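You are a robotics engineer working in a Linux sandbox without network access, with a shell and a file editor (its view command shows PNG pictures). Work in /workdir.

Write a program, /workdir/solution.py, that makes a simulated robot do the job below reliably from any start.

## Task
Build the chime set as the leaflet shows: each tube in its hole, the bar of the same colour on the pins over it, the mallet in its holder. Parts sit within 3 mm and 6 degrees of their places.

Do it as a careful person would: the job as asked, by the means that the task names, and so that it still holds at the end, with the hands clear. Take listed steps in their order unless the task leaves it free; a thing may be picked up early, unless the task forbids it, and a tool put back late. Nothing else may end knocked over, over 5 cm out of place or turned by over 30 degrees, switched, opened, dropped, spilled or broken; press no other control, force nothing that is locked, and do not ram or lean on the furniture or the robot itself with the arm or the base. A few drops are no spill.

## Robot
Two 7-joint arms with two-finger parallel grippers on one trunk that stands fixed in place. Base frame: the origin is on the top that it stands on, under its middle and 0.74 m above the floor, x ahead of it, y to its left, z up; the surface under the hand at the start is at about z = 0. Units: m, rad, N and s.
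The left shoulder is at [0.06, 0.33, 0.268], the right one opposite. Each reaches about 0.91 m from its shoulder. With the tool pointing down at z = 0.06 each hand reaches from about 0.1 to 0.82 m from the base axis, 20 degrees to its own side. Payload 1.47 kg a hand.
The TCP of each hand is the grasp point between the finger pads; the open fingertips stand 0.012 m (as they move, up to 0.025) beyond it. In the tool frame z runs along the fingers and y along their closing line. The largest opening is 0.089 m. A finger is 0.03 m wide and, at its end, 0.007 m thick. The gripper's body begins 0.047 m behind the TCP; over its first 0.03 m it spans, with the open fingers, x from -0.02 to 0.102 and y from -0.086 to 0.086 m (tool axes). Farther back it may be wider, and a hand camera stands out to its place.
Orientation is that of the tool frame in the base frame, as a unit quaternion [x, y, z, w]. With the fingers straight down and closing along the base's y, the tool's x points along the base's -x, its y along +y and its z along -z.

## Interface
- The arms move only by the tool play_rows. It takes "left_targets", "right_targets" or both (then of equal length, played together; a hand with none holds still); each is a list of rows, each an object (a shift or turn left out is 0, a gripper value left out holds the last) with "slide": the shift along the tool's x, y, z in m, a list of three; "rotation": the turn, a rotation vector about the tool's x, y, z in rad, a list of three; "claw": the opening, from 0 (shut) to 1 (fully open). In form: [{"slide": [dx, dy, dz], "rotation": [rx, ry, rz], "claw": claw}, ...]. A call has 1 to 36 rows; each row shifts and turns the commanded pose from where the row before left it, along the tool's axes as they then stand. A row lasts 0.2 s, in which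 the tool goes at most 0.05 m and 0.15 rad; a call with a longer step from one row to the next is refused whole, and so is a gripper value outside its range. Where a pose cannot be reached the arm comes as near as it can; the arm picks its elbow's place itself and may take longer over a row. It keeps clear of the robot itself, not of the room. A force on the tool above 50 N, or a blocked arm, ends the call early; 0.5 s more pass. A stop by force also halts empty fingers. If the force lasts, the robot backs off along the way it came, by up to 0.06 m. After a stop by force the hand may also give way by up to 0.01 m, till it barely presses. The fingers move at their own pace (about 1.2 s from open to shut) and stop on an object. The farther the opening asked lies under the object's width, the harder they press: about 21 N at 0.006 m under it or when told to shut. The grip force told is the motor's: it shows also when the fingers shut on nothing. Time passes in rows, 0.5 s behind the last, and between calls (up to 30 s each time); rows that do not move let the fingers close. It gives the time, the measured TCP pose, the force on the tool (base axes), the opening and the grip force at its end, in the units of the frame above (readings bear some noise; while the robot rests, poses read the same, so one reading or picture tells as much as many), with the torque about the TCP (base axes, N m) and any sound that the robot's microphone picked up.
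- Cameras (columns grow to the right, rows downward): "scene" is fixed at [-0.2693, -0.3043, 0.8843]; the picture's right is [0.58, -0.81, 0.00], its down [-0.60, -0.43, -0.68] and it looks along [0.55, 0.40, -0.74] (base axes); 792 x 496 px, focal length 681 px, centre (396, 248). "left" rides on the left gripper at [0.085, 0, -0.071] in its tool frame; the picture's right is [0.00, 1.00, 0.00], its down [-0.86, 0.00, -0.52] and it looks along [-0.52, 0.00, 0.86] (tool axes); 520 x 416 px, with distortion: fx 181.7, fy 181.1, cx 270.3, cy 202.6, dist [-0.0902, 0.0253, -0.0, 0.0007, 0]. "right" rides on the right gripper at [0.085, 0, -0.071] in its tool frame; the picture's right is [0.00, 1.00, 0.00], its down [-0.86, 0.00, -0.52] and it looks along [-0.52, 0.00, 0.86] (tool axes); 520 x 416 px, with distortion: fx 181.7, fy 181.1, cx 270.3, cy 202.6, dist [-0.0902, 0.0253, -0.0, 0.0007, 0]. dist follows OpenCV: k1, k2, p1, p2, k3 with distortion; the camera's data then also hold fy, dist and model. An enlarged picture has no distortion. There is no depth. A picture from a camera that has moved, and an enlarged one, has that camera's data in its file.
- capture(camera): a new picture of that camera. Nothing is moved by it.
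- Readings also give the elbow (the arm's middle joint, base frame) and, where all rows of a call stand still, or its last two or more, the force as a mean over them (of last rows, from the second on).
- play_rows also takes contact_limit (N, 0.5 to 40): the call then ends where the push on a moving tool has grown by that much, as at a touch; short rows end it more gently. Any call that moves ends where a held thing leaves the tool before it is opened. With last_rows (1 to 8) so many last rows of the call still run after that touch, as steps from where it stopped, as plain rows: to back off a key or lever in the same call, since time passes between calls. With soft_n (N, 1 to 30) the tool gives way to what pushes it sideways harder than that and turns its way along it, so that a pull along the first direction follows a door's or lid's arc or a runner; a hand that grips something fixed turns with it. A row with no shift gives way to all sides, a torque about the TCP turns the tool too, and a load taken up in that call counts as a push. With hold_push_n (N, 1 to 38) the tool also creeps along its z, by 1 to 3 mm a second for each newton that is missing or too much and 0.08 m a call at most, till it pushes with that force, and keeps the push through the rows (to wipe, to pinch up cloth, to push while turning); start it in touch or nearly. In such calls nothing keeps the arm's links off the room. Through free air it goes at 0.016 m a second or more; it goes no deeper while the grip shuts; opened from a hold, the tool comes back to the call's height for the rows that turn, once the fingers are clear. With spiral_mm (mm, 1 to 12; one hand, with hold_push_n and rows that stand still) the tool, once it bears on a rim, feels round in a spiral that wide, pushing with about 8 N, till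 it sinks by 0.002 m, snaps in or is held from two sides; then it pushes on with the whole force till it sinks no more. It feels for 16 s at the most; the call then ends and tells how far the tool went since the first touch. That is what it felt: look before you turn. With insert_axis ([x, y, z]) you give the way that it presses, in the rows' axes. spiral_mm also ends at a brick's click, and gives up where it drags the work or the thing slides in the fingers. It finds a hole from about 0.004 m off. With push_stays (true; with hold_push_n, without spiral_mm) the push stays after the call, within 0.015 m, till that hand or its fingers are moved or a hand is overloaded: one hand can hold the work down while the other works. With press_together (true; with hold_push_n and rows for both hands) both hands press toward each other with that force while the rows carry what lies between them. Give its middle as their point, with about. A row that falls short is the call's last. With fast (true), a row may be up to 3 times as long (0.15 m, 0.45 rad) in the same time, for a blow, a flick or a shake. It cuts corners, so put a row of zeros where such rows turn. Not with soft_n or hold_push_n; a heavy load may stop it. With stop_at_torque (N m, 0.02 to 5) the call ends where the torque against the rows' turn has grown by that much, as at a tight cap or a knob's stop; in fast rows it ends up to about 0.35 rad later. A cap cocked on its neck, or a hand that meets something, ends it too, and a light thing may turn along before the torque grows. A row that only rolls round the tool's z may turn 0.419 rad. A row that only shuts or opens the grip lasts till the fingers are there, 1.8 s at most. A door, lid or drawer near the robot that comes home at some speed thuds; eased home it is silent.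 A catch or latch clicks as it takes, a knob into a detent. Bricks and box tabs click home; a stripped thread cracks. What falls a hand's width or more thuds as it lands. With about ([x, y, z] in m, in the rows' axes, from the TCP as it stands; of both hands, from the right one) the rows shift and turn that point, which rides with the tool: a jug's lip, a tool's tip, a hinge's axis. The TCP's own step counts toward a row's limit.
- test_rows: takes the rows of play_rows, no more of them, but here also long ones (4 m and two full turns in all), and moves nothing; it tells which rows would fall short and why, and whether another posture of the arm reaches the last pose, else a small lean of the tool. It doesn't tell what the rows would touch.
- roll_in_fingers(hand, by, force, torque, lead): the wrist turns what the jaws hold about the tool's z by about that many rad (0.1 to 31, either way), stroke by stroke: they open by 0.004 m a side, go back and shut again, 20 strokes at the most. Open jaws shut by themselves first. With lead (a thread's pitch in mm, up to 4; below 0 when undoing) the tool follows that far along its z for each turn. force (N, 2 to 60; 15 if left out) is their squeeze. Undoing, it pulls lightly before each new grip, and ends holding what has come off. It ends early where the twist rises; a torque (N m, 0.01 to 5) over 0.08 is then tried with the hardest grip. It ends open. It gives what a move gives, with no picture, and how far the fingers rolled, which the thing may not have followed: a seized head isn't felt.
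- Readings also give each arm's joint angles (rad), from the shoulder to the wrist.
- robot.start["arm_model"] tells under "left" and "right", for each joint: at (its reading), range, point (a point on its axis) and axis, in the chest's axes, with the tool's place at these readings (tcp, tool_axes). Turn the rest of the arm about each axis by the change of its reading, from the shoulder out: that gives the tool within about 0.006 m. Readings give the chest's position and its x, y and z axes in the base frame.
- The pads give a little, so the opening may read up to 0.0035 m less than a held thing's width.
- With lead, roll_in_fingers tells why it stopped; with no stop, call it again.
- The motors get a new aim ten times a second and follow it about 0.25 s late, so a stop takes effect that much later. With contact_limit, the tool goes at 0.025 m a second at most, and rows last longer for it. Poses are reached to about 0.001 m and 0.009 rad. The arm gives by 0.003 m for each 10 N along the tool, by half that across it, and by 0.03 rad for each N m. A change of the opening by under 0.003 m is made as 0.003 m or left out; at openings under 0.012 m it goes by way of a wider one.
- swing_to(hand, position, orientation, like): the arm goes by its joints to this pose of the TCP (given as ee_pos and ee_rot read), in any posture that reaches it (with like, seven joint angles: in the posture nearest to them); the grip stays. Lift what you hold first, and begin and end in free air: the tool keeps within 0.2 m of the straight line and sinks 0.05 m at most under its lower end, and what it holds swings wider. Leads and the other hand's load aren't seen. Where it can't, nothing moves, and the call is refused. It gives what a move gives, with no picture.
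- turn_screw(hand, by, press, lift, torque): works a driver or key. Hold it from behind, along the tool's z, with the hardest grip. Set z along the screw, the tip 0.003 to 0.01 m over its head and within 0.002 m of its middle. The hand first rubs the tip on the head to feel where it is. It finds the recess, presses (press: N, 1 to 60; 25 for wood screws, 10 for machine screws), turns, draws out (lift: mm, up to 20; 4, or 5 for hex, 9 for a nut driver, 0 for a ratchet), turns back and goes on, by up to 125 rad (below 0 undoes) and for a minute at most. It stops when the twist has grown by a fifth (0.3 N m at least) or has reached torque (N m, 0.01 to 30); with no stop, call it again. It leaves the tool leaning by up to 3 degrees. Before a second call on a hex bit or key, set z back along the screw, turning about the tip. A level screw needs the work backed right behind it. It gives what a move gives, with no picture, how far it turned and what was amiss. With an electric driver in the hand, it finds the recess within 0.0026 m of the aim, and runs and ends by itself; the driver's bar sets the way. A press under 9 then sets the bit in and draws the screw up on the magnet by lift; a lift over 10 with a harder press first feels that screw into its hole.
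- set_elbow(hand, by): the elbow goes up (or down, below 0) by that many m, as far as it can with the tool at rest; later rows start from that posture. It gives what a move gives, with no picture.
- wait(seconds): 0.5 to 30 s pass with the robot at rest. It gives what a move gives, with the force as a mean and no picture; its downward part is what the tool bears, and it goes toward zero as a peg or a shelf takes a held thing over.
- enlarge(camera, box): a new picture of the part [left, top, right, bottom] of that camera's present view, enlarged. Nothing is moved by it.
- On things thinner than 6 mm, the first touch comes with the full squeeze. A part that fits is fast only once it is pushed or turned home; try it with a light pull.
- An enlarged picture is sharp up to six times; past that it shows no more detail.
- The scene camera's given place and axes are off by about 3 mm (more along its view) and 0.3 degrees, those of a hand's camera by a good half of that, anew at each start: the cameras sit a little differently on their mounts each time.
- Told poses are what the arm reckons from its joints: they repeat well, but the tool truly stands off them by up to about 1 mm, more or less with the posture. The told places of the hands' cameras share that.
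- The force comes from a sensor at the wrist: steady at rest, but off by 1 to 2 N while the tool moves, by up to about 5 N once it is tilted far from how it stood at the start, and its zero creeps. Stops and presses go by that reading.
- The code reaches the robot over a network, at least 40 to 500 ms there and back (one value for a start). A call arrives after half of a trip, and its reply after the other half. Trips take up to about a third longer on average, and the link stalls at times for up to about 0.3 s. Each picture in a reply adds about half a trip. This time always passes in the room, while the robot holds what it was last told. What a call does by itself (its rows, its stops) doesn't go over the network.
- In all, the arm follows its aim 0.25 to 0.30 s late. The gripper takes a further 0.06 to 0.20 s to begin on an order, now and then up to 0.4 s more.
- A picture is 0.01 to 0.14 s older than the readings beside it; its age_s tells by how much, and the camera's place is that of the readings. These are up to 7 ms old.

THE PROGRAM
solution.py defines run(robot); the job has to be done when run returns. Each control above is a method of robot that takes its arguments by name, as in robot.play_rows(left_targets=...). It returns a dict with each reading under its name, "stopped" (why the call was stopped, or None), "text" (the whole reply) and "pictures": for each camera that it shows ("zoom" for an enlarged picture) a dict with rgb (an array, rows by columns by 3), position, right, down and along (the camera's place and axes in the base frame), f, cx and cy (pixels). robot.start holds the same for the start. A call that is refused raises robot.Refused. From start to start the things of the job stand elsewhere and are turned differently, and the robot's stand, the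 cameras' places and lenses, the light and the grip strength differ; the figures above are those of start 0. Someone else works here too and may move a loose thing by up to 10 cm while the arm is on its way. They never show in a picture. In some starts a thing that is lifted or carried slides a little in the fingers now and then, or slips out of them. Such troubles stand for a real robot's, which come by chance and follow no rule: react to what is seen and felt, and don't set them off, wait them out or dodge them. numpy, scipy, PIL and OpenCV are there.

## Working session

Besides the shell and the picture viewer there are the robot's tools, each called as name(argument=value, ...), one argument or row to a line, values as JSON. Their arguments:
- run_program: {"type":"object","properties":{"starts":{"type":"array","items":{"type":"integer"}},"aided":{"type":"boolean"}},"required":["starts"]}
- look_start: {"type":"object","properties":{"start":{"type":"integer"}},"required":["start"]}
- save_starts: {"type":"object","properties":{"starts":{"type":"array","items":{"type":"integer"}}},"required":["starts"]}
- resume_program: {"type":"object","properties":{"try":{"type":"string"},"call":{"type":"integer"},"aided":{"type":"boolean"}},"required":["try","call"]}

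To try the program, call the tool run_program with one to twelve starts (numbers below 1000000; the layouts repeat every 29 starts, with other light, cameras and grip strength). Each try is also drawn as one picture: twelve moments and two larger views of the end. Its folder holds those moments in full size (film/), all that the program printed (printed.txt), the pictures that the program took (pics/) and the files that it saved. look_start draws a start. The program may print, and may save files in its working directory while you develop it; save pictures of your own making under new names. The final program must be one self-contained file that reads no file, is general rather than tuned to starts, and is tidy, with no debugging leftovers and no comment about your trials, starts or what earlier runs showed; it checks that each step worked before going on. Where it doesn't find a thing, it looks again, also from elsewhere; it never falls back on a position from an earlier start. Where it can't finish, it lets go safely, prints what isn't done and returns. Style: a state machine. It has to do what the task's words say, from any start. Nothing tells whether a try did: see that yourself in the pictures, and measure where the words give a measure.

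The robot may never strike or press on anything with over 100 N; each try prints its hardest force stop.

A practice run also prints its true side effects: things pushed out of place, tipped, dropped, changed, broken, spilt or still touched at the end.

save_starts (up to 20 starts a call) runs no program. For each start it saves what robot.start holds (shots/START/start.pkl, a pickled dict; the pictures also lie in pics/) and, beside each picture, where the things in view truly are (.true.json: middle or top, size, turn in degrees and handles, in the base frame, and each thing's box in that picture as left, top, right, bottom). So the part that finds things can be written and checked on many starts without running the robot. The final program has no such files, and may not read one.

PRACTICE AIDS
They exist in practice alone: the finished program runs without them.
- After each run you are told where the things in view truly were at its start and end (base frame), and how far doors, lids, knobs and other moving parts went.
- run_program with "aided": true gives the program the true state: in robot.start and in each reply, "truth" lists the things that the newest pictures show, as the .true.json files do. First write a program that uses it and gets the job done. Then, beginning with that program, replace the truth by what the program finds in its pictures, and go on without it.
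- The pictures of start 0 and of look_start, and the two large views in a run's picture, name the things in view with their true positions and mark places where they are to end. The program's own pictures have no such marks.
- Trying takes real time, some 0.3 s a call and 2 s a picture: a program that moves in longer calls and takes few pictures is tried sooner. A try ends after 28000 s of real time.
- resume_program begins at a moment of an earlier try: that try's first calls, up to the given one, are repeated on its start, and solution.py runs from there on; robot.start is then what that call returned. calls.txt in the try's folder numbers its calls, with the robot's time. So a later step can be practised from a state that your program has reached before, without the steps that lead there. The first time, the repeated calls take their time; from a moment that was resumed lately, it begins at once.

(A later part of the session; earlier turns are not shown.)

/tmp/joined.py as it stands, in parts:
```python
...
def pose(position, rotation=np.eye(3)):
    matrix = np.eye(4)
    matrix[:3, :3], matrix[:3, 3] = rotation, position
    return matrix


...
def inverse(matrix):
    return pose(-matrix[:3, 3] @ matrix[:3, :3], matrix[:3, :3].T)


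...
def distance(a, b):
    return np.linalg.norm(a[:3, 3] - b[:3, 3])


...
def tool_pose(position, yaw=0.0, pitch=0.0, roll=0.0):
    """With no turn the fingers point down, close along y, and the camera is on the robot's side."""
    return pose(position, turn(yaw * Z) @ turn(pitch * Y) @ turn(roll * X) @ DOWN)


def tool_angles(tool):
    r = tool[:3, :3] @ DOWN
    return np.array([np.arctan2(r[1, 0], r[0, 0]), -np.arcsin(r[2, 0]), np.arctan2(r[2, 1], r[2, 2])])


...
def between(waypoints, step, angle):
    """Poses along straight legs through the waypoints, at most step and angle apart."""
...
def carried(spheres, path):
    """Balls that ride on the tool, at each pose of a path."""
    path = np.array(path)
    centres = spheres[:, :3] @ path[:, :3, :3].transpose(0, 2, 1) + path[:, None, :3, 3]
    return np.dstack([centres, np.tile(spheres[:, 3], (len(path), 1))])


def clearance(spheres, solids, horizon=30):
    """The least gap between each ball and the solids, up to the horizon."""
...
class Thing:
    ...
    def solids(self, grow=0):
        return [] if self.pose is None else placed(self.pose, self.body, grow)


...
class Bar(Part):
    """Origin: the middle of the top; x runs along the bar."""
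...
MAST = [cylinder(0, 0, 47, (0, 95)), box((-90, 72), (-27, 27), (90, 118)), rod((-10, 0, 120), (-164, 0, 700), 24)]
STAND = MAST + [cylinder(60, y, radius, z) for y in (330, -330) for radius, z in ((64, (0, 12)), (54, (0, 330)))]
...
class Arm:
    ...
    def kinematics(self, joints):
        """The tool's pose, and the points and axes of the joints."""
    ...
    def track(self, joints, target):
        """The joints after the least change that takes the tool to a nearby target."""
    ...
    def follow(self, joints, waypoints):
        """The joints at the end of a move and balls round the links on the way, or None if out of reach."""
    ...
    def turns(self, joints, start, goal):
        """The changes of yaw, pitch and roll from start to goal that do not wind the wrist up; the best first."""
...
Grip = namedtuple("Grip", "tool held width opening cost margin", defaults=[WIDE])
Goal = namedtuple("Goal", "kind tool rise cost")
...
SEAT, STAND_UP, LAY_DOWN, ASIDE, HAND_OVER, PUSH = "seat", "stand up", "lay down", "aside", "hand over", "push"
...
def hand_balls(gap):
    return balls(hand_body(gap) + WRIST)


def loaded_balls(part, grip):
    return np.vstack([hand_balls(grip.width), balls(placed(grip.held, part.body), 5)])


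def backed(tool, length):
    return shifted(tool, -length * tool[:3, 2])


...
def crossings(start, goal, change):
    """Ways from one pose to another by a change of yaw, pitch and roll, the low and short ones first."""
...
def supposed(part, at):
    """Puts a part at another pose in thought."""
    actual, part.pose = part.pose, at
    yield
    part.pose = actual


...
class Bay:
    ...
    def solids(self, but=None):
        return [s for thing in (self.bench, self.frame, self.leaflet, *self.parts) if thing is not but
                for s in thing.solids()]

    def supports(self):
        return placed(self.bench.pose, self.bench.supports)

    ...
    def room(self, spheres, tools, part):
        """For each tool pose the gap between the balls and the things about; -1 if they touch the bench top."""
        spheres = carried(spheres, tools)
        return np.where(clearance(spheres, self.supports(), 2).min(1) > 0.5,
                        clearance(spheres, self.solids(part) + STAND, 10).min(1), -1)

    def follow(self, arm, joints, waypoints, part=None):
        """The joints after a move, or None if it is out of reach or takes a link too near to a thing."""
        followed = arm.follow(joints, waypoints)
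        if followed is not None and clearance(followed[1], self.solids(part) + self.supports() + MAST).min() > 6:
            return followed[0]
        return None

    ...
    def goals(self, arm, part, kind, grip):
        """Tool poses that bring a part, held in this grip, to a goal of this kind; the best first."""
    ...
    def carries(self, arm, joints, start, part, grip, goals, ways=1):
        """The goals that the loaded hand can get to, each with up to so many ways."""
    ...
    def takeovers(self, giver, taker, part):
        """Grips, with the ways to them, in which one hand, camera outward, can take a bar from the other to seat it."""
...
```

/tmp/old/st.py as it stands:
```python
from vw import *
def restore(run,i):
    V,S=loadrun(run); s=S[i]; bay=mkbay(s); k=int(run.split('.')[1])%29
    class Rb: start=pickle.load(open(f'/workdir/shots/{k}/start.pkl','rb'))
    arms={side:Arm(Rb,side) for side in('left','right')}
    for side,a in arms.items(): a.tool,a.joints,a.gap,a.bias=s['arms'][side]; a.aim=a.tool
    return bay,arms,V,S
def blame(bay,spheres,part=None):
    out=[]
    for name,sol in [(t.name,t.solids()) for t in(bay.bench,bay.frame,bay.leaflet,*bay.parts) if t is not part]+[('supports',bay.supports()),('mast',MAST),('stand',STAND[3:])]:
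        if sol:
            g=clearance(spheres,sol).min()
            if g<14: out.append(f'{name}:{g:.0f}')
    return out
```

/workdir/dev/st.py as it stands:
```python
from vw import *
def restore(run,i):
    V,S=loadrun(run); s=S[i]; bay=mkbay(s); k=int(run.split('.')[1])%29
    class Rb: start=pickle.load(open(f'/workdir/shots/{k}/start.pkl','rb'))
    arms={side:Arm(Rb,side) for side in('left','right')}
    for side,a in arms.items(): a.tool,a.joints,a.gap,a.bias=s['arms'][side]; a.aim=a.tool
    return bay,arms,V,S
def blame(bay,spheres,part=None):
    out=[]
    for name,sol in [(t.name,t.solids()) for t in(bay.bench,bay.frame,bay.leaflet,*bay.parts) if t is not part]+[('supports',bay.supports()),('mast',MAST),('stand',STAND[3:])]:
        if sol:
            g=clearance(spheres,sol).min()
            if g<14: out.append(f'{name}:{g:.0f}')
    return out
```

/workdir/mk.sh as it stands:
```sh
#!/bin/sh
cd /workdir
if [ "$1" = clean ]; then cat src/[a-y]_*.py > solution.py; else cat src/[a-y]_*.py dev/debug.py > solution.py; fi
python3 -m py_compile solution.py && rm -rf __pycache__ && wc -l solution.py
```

```bash
cd /workdir && sed -n 1,32p runs/038_start235/log.txt | cut -c1-200; grep -n -B3 -A14 "RELEASE mallet" runs/037_start235/log.txt | cut -c1-180 | head -60
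```

```text
[ 540  341] CHOOSE 
[ 540  341]   state 0
[ 542  341]   plan yellow bar left seat at[228.4 418.6  45.2] [-169    0    0] w26/38 c0.0 m12 1.6s
[ 542  341] APPROACH yellow bar
[ 548  346]     play left n21  -> [227.9 419.6 105.2] [-168.9   -0.2   -0.6] gap38.0 F[-0.1 -0.1  0. ] q[-0.4 -1.  -0.   3.1 -0.1  1.  -0.2] 
[ 549  346]     fit v0 yellow bar q0.96 n92 [228.5 418.4  27.6] z[-0.1 -0.2 57.3] yaw11.0 d[ 0.1 -0.2  0. ]
[ 549  346] GRASP yellow bar
[ 551  348]     play left n2  -> [228.9 418.7  75.8] [-168.9    0.2    0. ] gap38.0 F[-0.4  0.   0. ] q[-0.1 -1.  -0.6  3.2 -0.6  0.9  0.1] 
[ 554  350]     play left n6 6 -> [228.4 418.9  48.5] [-169.     0.1   -0.2] gap38.0 F[ 0.1 -0.1  0. ] q[ 0.1 -0.9 -0.9  3.2 -0.9  0.9  0.3] 
[ 555  351]     play left n1 6 -> [228.4 419.   45.6] [-169.     0.3   -0.2] gap38.0 F[-0.3 -0.1  0.2] q[ 0.2 -1.  -1.1  3.1 -1.1  1.   0.4] 
[ 559  352]     play left n1  -> [228.4 418.9  45.6] [-169.     0.3   -0.2] gap26.0 F[-0.2  0.   0.1] q[ 0.2 -1.  -1.1  3.1 -1.1  1.   0.4] 
[ 562  354]     play left n4  -> [228.1 417.6  83.1] [-169.     0.3   -0.2] gap26.0 F[ 0.1  0.1 -0.4] q[ 0.2 -1.2 -0.9  3.1 -0.9  1.2  0.3] 
[ 562  354] CARRY yellow bar
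[ 569  357]     play left n13  -> [234.1 136.7 153.5] [-179.9   -0.3    0.1] gap26.0 F[ 0.2  0.  -0.4] q[ 1.  -0.7 -0.2  2.8 -0.1  1.   0.9] 
[ 569  357] POISE yellow bar
[ 573  358]     play left n5 8 -> [234.1 114.6 153.8] [-179.9   -0.3    0.1] gap26.0 F[ 0.   0.1 -0.4] q[ 1.  -0.6 -0.1  2.8 -0.1  0.9  1. ] 
[ 573  358] ALIGN yellow bar
[ 574  358]     fit v1 yellow bar q0.91 n78 [233.7 114.1 133.6] z[ 0.6  0.2 57.3] yaw0.2 d[-0.3 -0.5 -2.5]
[ 574  358]     fit v1 frame q0.73 n19 [234.4 137.4  86.5] z[ 0.   0.  57.3] yaw0.1 d[0.1 0.4 0.1]
[ 574  358]   LETTER yellow bar 0.04
[ 574  358] CARRY yellow bar
[ 575  358] PUT_ASIDE yellow bar
[ 575  358] CARRY yellow bar
[ 584  363]     play left n14  -> [ 165.  -128.2   86.6] [-179.9   -0.1   -0.1] gap26.0 F[ 0.   0.1 -0.3] q[ 1.2  0.2  0.2  2.2 -0.1  0.7  1.4] 
[ 584  363] POISE yellow bar
[ 588  365]     play left n6 8 -> [ 164.8 -128.7   57.7] [-179.9   -0.1   -0.1] gap26.0 F[-0.1  0.  -0.3] q[ 1.2  0.3  0.1  2.2 -0.1  0.6  1.4] 
[ 588  365] SET_DOWN yellow bar
[ 595  368]     play left n29 4 -> [ 165.1 -128.9   37.5] [-179.9    0.    -0.1] gap26.0 F[ 0.  -0.2  0.2] q[ 1.2  0.3  0.1  2.2 -0.1  0.6  1.4] stopped in row 12 (left hand): the force on the tool ch
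[ 597  369]     play left n1  -> [ 165.2 -128.9   37.5] [-179.9    0.    -0.1] gap34.0 F[0.  0.1 0.2] q[ 1.2  0.3  0.1  2.2 -0.1  0.6  1.4] 
[ 601  371]     play left n5  -> [ 165.  -128.    97.7] [-179.9    0.    -0.1] gap34.0 F[-0.2 -0.1 -0.1] q[ 1.2  0.2  0.1  2.2 -0.   0.7  1.4] 
[ 601  371] RECOVER yellow bar
[ 601  371]   HUNT yellow bar [ 165.  -128.    97.7]
82-[ 816  577]     play right n1  -> [284.8 -12.7 231.1] [-179.7    0.5    0.1] gap23.6 F[ 0.6 -0.3  0.5] q[ 0.  -0.4  0.8  2.3  0.3  1.1  0.7] 
83-[ 816  577] NESTLE mallet
84-[ 820  578]     play right n3  -> [282.9 -11.5 231.8] [-179.8    0.1   -0.3] gap23.6 F[ 1.4 -1.5  0.3] q[ 0.  -0.4  0.8  2.3  0.3  1.2  0.7] 
85:[ 820  578] RELEASE mallet
86-[ 824  580]     play right n1  -> [282.5 -10.7 231.9] [-179.8   -0.2   -0.6] gap26.0 F[ 0.8 -0.3  0. ] q[ 0.  -0.4  0.8  2.3  0.3  1.2  0.7] 
87-[ 826  580]     play right n1  -> [282.5 -10.7 231.9] [-179.8   -0.2   -0.6] gap31.9 F[ 0.8 -0.3 -0.1] q[ 0.  -0.4  0.8  2.3  0.3  1.2  0.7] 
88-[ 829  582]     play right n4  -> [282.8 -11.6 292.2] [-179.8   -0.2   -0.6] gap31.9 F[ 0.4 -0.7 -0.5] q[ 0.  -0.5  0.8  2.2  0.3  1.3  0.7] 
89-[ 831  583]     elbow [ 0.  -0.5  0.8  2.2  0.3  1.3  0.7] -> [ 0.6 -0.3  0.3  2.2  0.1  1.3  0.9] [-0.2  0.3  0. ]
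90-[ 832  583]     fit v8 mallet q0.94 n66 [288.5  -9.3 221.4] z[ 0.2  1.5 57.3] yaw-14.6 d[ 4.8  4.4 -0. ]
91-[ 832  583] CHOOSE mallet
92-[ 832  583]   state 2
93-[ 833  583]   plan mallet right seat at[288.5  -9.2 230.6] [-105   -2    0] w24/36 c0.1 m12 0.6s
94-[ 833  583] APPROACH mallet
95-[ 838  587]     play right n14  -> [288.6  -7.8 290.3] [-105.    -1.6    0.4] gap35.9 F[ 0.6 -0.1 -0.2] q[ 0.8 -0.3  0.2  2.1  0.   1.3 -0.4] 
96-[ 838  587]     fit v9 mallet q0.93 n66 [288.2  -9.8 221.4] z[ 1.9  1.  57.3] yaw-22.6 d[-0.3 -0.6  0. ]
97-[ 838  587] GRASP mallet
98-[ 840  588]     play right n2  -> [289.8  -9.1 260.5] [-113.4   -1.7   -1.2] gap35.9 F[ 0.3 -0.3  0.4] q[ 0.8 -0.2  0.2  2.2  0.1  1.2 -0.3] 
99-[ 843  590]     play right n6 6 -> [288.4  -9.6 233.2] [-113.    -1.7   -1.4] gap35.9 F[ 0.6 -0.6  0.1] q[ 0.8 -0.2  0.2  2.3  0.1  1.1 -0.3] 
--
116-[ 875  608]     play right n1  -> [283.  -12.4 230.7] [179.9   0.8  -0. ] gap23.6 F[ 0.7 -0.8  0.5] q[ 0.6 -0.3  0.3  2.3  0.1  1.1  0.9] 
117-[ 875  608] NESTLE mallet
118-[ 877  609]     play right n3  -> [280.8 -11.9 231.2] [179.9  -0.   -0.5] gap23.6 F[ 0.7 -2.1 -0.9] q[ 0.6 -0.3  0.3  2.3  0.1  1.1  0.9] 
119:[ 877  609] RELEASE mallet
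120-[ 880  611]     play right n1  -> [281.5 -11.3 231.3] [179.9  -0.3  -0.8] gap26.0 F[ 1.  -0.4 -0.2] q[ 0.6 -0.3  0.3  2.3  0.1  1.1  0.9] 
121-[ 881  612]     play right n1  -> [281.5 -11.2 231.3] [179.9  -0.3  -0.8] gap31.9 F[ 0.8 -0.4 -0.2] q[ 0.6 -0.3  0.3  2.3  0.1  1.1  0.9] 
122-[ 882  614]     play right n4  -> [281.2 -12.5 291.6] [179.9  -0.2  -0.9] gap31.9 F[ 0.9 -0.4 -0.1] q[ 0.6 -0.3  0.3  2.2  0.1  1.3  0.9] 
123-[ 883  614]     fit v11 mallet q0.94 n66 [285.5 -12.  221.4] z[-0.   0.4 57.3] yaw-89.5 d[ 1.7  1.5 -0. ]
124-[ 883  614] CHOOSE mallet
125-[ 883  614]   state 3
126-[ 883  614] CHECK mallet
127-[ 885  615]     play right n5  -> [222.8  86.3 309.9] [-179.8   -0.1   -0. ] gap31.9 F[ 0.9 -0.5 -0.5] q[ 0.7 -0.1  0.5  1.9  0.1  1.3  1.1] 
128-[ 886  615]     fit v12 red bar q0.96 n91 [233.3 225.1 108.4] z[-0.1  0.3 57.3] yaw-0.1 d[-0.6  0.2 -0.1]
129-[ 887  615]     fit v13 orange bar q0.86 n86 [234.  179.4 108.5] z[-0.1 -0.6 57.3] yaw0.2 d[ 0.2 -0.1 -0.1]
130-[ 888  615]     fit v14 yellow bar q0.95 n86 [234.3 134.7 108.4] z[-0.1 -0.2 57.3] yaw-179.5 d[ 0.3 -0.2 -0.1]
131-[ 888  615]     fit v15 green bar q0.96 n79 [234.2  90.7 108.5] z[ 0.2  0.1 57.3] yaw0.4 d[ 0.4  0.8 -0.1]
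132-[ 889  615]     fit v16 blue bar q0.93 n76 [234.5  44.9 108.5] z[-0.2  0.1 57.3] yaw0.5 d[ 0.5 -0.1 -0.1]
133-[ 890  615]     fit v17 mallet q0.92 n68 [285.8 -12.6 221.4] z[ 0.5  0.2 57.3] yaw-90.2 d[ 0.3 -0.6  0. ]
```

```bash
cd /workdir/dev && cat > /tmp/ho2.py <<'EOF'
import sys; sys.path.insert(0,'/workdir/dev')
from st import *
bay,arms,V,S=restore('36.235',11)
arm=arms['left']; bar=bay.bars[2]
arm.tool=arm.aim=tool_pose((234.1,114.6,153.8),np.radians(-179.9),-0.005,0.002); q=np.array([1,-.6,-.1,2.8,-.1,.9,1.])
for _ in range(4): q=arm.track(q,arm.tool)
arm.joints=q; arm.gap=26
bar.pose=pose((233.7,114.1,133.6))
g=Grip(arm.tool,inverse(arm.tool)@bar.pose@Bar.over,26,38,0)
hand,loaded=hand_balls(26),loaded_balls(bar,g)
for goal in bay.goals(arm,bar,HAND_OVER,g):
    print(goal.tool[:3,3],'room',bay.room(hand,[goal.tool,backed(goal.tool,60)],bar).round(), 'turns',[np.degrees(c).round() for c in arm.turns(q,arm.tool,goal.tool)])
    for change in arm.turns(q,arm.tool,goal.tool)[:1]:
      for k,w in enumerate(crossings(arm.tool,goal.tool,change)):
        f=arm.follow(q,[arm.tool]+w)
        cl=clearance(carried(loaded,between([arm.tool]+w,12,.08)),bay.solids(bar)+bay.supports()+STAND).min()
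        if k<4: print('  ',k,None if f is None else (f[0].round(1),clearance(f[1],bay.solids(bar)+bay.supports()+MAST).min().round(),bay.follow(arm,f[0],[goal.tool,backed(goal.tool,60)],bar)),cl.round())
EOF
python3 /tmp/ho2.py
```

```text
[262.  22. 340.] room [10. 10.] turns [array([-0.,  0., 90.])]
   0 None 14.0
   1 None 14.0
   2 None 14.0
   3 None 14.0
[262.  22. 370.] room [10. 10.] turns [array([-0.,  0., 90.])]
   0 None 14.0
   1 None 14.0
   2 None 14.0
   3 None 14.0
[290.  22. 340.] room [10. 10.] turns [array([-0.,  0., 90.])]
   0 None 14.0
   1 None 14.0
   2 None 14.0
   3 None 14.0
[290.  22. 370.] room [10. 10.] turns [array([-0.,  0., 90.])]
   0 None 14.0
   1 None 14.0
   2 None 14.0
   3 None 14.0
[230.  22. 340.] room [10. 10.] turns [array([-0.,  0., 90.])]
   0 None 14.0
   1 None 14.0
   2 None 14.0
   3 None 14.0
[230.  22. 370.] room [10. 10.] turns [array([-0.,  0., 90.])]
   0 None 14.0
   1 None 14.0
   2 None 14.0
   3 None 14.0
```

```bash
cd /workdir/dev && cat >> /tmp/ho2.py <<'EOF'
print(arm.limits.T)
goal=bay.goals(arm,bar,HAND_OVER,g)[0]
w=next(crossings(arm.tool,goal.tool,arm.turns(q,arm.tool,goal.tool)[0])); j=q
for t in between([arm.tool]+w,25,.12):
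    j=arm.track(j,t); print(t[:3,3].round(),np.degrees(tool_angles(t)).round(),j.round(2),round(distance(arm.kinematics(j)[0],t),1))
EOF
python3 /tmp/ho2.py | tail -28
```

```text
   1 None 14.0
   2 None 14.0
   3 None 14.0
[[-3.35 -2.02 -3.35 -0.35 -3.05 -0.05 -3.05]
 [ 3.35  2.06  3.35  3.46  3.05  3.11  3.05]]
[234. 115. 154.] [-180.   -0.    0.] [ 1.01 -0.6  -0.13  2.8  -0.08  0.94  0.96] 0.0
[234. 115. 177.] [-180.   -0.    0.] [ 1.01 -0.65 -0.12  2.75 -0.08  1.03  0.96] 1.2
[234. 115. 200.] [-180.   -0.    0.] [ 1.01 -0.67 -0.11  2.7  -0.07  1.11  0.96] 1.0
[234. 115. 224.] [-180.   -0.    0.] [ 1.01 -0.69 -0.11  2.65 -0.07  1.19  0.96] 1.0
[234. 115. 247.] [-180.   -0.    0.] [ 1.02 -0.71 -0.1   2.59 -0.07  1.26  0.96] 0.9
[234. 115. 270.] [-180.   -0.    0.] [ 1.02 -0.71 -0.1   2.52 -0.06  1.33  0.96] 0.8
[234. 115. 293.] [-180.   -0.    0.] [ 1.02 -0.71 -0.1   2.46 -0.06  1.4   0.96] 0.8
[234. 115. 317.] [-180.   -0.    0.] [ 1.02 -0.7  -0.09  2.39 -0.06  1.46  0.96] 0.7
[234. 115. 340.] [-180.   -0.    0.] [ 1.02 -0.69 -0.09  2.31 -0.05  1.52  0.96] 0.7
[236. 108. 340.] [-180.   -0.    7.] [ 1.03 -0.75 -0.13  2.36 -0.02  1.43  0.93] 1.0
[238. 101. 340.] [-180.   -0.   13.] [ 1.03 -0.81 -0.16  2.42  0.02  1.34  0.91] 0.8
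[240.  95. 340.] [-180.   -0.   19.] [ 1.04 -0.87 -0.2   2.49  0.06  1.25  0.88] 0.8
[242.  88. 340.] [-180.   -0.   26.] [ 1.05 -0.93 -0.24  2.55  0.1   1.16  0.85] 0.7
[244.  82. 340.] [-180.   -0.   32.] [ 1.06 -0.98 -0.28  2.62  0.15  1.06  0.81] 0.7
[246.  75. 340.] [-180.   -0.   39.] [ 1.08 -1.04 -0.33  2.69  0.19  0.96  0.77] 0.7
[248.  68. 340.] [-180.   -0.   45.] [ 1.1  -1.09 -0.38  2.75  0.23  0.85  0.72] 0.8
[250.  62. 340.] [-180.   -0.   51.] [ 1.13 -1.14 -0.43  2.82  0.28  0.74  0.66] 0.9
[252.  55. 340.] [-180.   -0.   58.] [ 1.18 -1.18 -0.49  2.88  0.33  0.62  0.59] 1.3
[254.  48. 340.] [-180.   -0.   64.] [ 1.24 -1.22 -0.57  2.94  0.38  0.5   0.51] 1.9
[256.  42. 340.] [-180.   -0.   71.] [ 1.32 -1.27 -0.66  3.    0.43  0.36  0.42] 2.8
[258.  35. 340.] [-180.   -0.   77.] [ 1.43 -1.33 -0.78  3.04  0.46  0.22  0.31] 4.2
[260.  29. 340.] [180.  -0.  84.] [ 1.56 -1.41 -0.92  3.07  0.48  0.07  0.18] 5.9
[262.  22. 340.] [180.  -0.  90.] [ 1.69 -1.53 -1.08  3.09  0.46 -0.07  0.05] 7.2
```

```bash
cd /workdir/dev && head -10 /tmp/ho2.py > /tmp/ho3.py && cat >> /tmp/ho3.py <<'EOF'
for yaw in (0,-.25,.25,-.5,.5):
  for x,y,z in itertools.product((262,290,320),(22,-30),(340,)):
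    goal=Goal(HAND_OVER,tool_pose((x,y,z),np.pi+yaw,0,np.pi/2),0,0)
    arm.tool=arm.aim; arm.joints=q
    c=next(bay.carries(arm,q,arm.tool,bar,g,[goal],3),None)
    if c is None: print(yaw,x,y,z,'-'); continue
    j=bay.follow(arm,q,[arm.tool]+c[1],bar); arm.tool=goal.tool
    with supposed(bar,goal.tool@g.held):
        t=next(bay.takeovers(arm,arms['right'],bar),None)
        print(yaw,x,y,z,j.round(1),None if t is None else (t[0].tool[:3,3].round(),np.degrees(tool_angles(t[0].tool)).round(),bay.follow(arms['right'],arms['right'].joints,[arms['right'].tool]+t[1]+[t[0].tool],bar).round(1)))
EOF
python3 /tmp/ho3.py
```

```text
0 262 22 340 -
0 262 -30 340 -
0 290 22 340 -
0 290 -30 340 -
0 320 22 340 [ 1.7 -1.5 -1.2  2.9  0.5  0.  -0.1] (array([278., -21., 340.]), array([-180.,    0.,  -90.]), array([ 1.6, -1.3, -0.9,  2.9,  1.4,  0.2, -0.7]))
0 320 -30 340 -
-0.25 262 22 340 [ 1.7 -1.4 -1.2  2.9  0.6  0.4 -0.1] (array([215., -10., 340.]), array([-180.,    0.,  -90.]), array([ 1.5, -1.2, -0.6,  3. ,  1.9,  0.3, -0.9]))
-0.25 262 -30 340 [ 2.  -1.4 -1.2  2.8  0.7  0.2 -0.2] (array([292., -81., 343.]), array([166.,   0., -83.]), array([ 1.2, -1.4, -0.6,  3.1,  1.1,  0.2, -0.1]))
-0.25 290 22 340 [ 1.7 -1.4 -1.2  2.8  0.6  0.4 -0.2] (array([243., -10., 340.]), array([-180.,    0.,  -90.]), array([ 1.6, -1.3, -0.8,  2.9,  1.7,  0.2, -0.9]))
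-0.25 290 -30 340 [ 2.  -1.3 -1.2  2.7  0.7  0.2 -0.3] (array([320., -81., 343.]), array([166.,   0., -83.]), array([ 1.3, -1.3, -0.7,  3. ,  1.1,  0.2, -0.2]))
-0.25 320 22 340 -
-0.25 320 -30 340 -
0.25 262 22 340 -
0.25 262 -30 340 -
0.25 290 22 340 -
0.25 290 -30 340 -
0.25 320 22 340 -
0.25 320 -30 340 -
-0.5 262 22 340 -
-0.5 262 -30 340 -
-0.5 290 22 340 -
-0.5 290 -30 340 -
-0.5 320 22 340 -
-0.5 320 -30 340 -
0.5 262 22 340 -
0.5 262 -30 340 -
0.5 290 22 340 -
0.5 290 -30 340 -
0.5 320 22 340 -
0.5 320 -30 340 -
```

```bash
cd /workdir && ./mk.sh
```

```text
1952 solution.py
```

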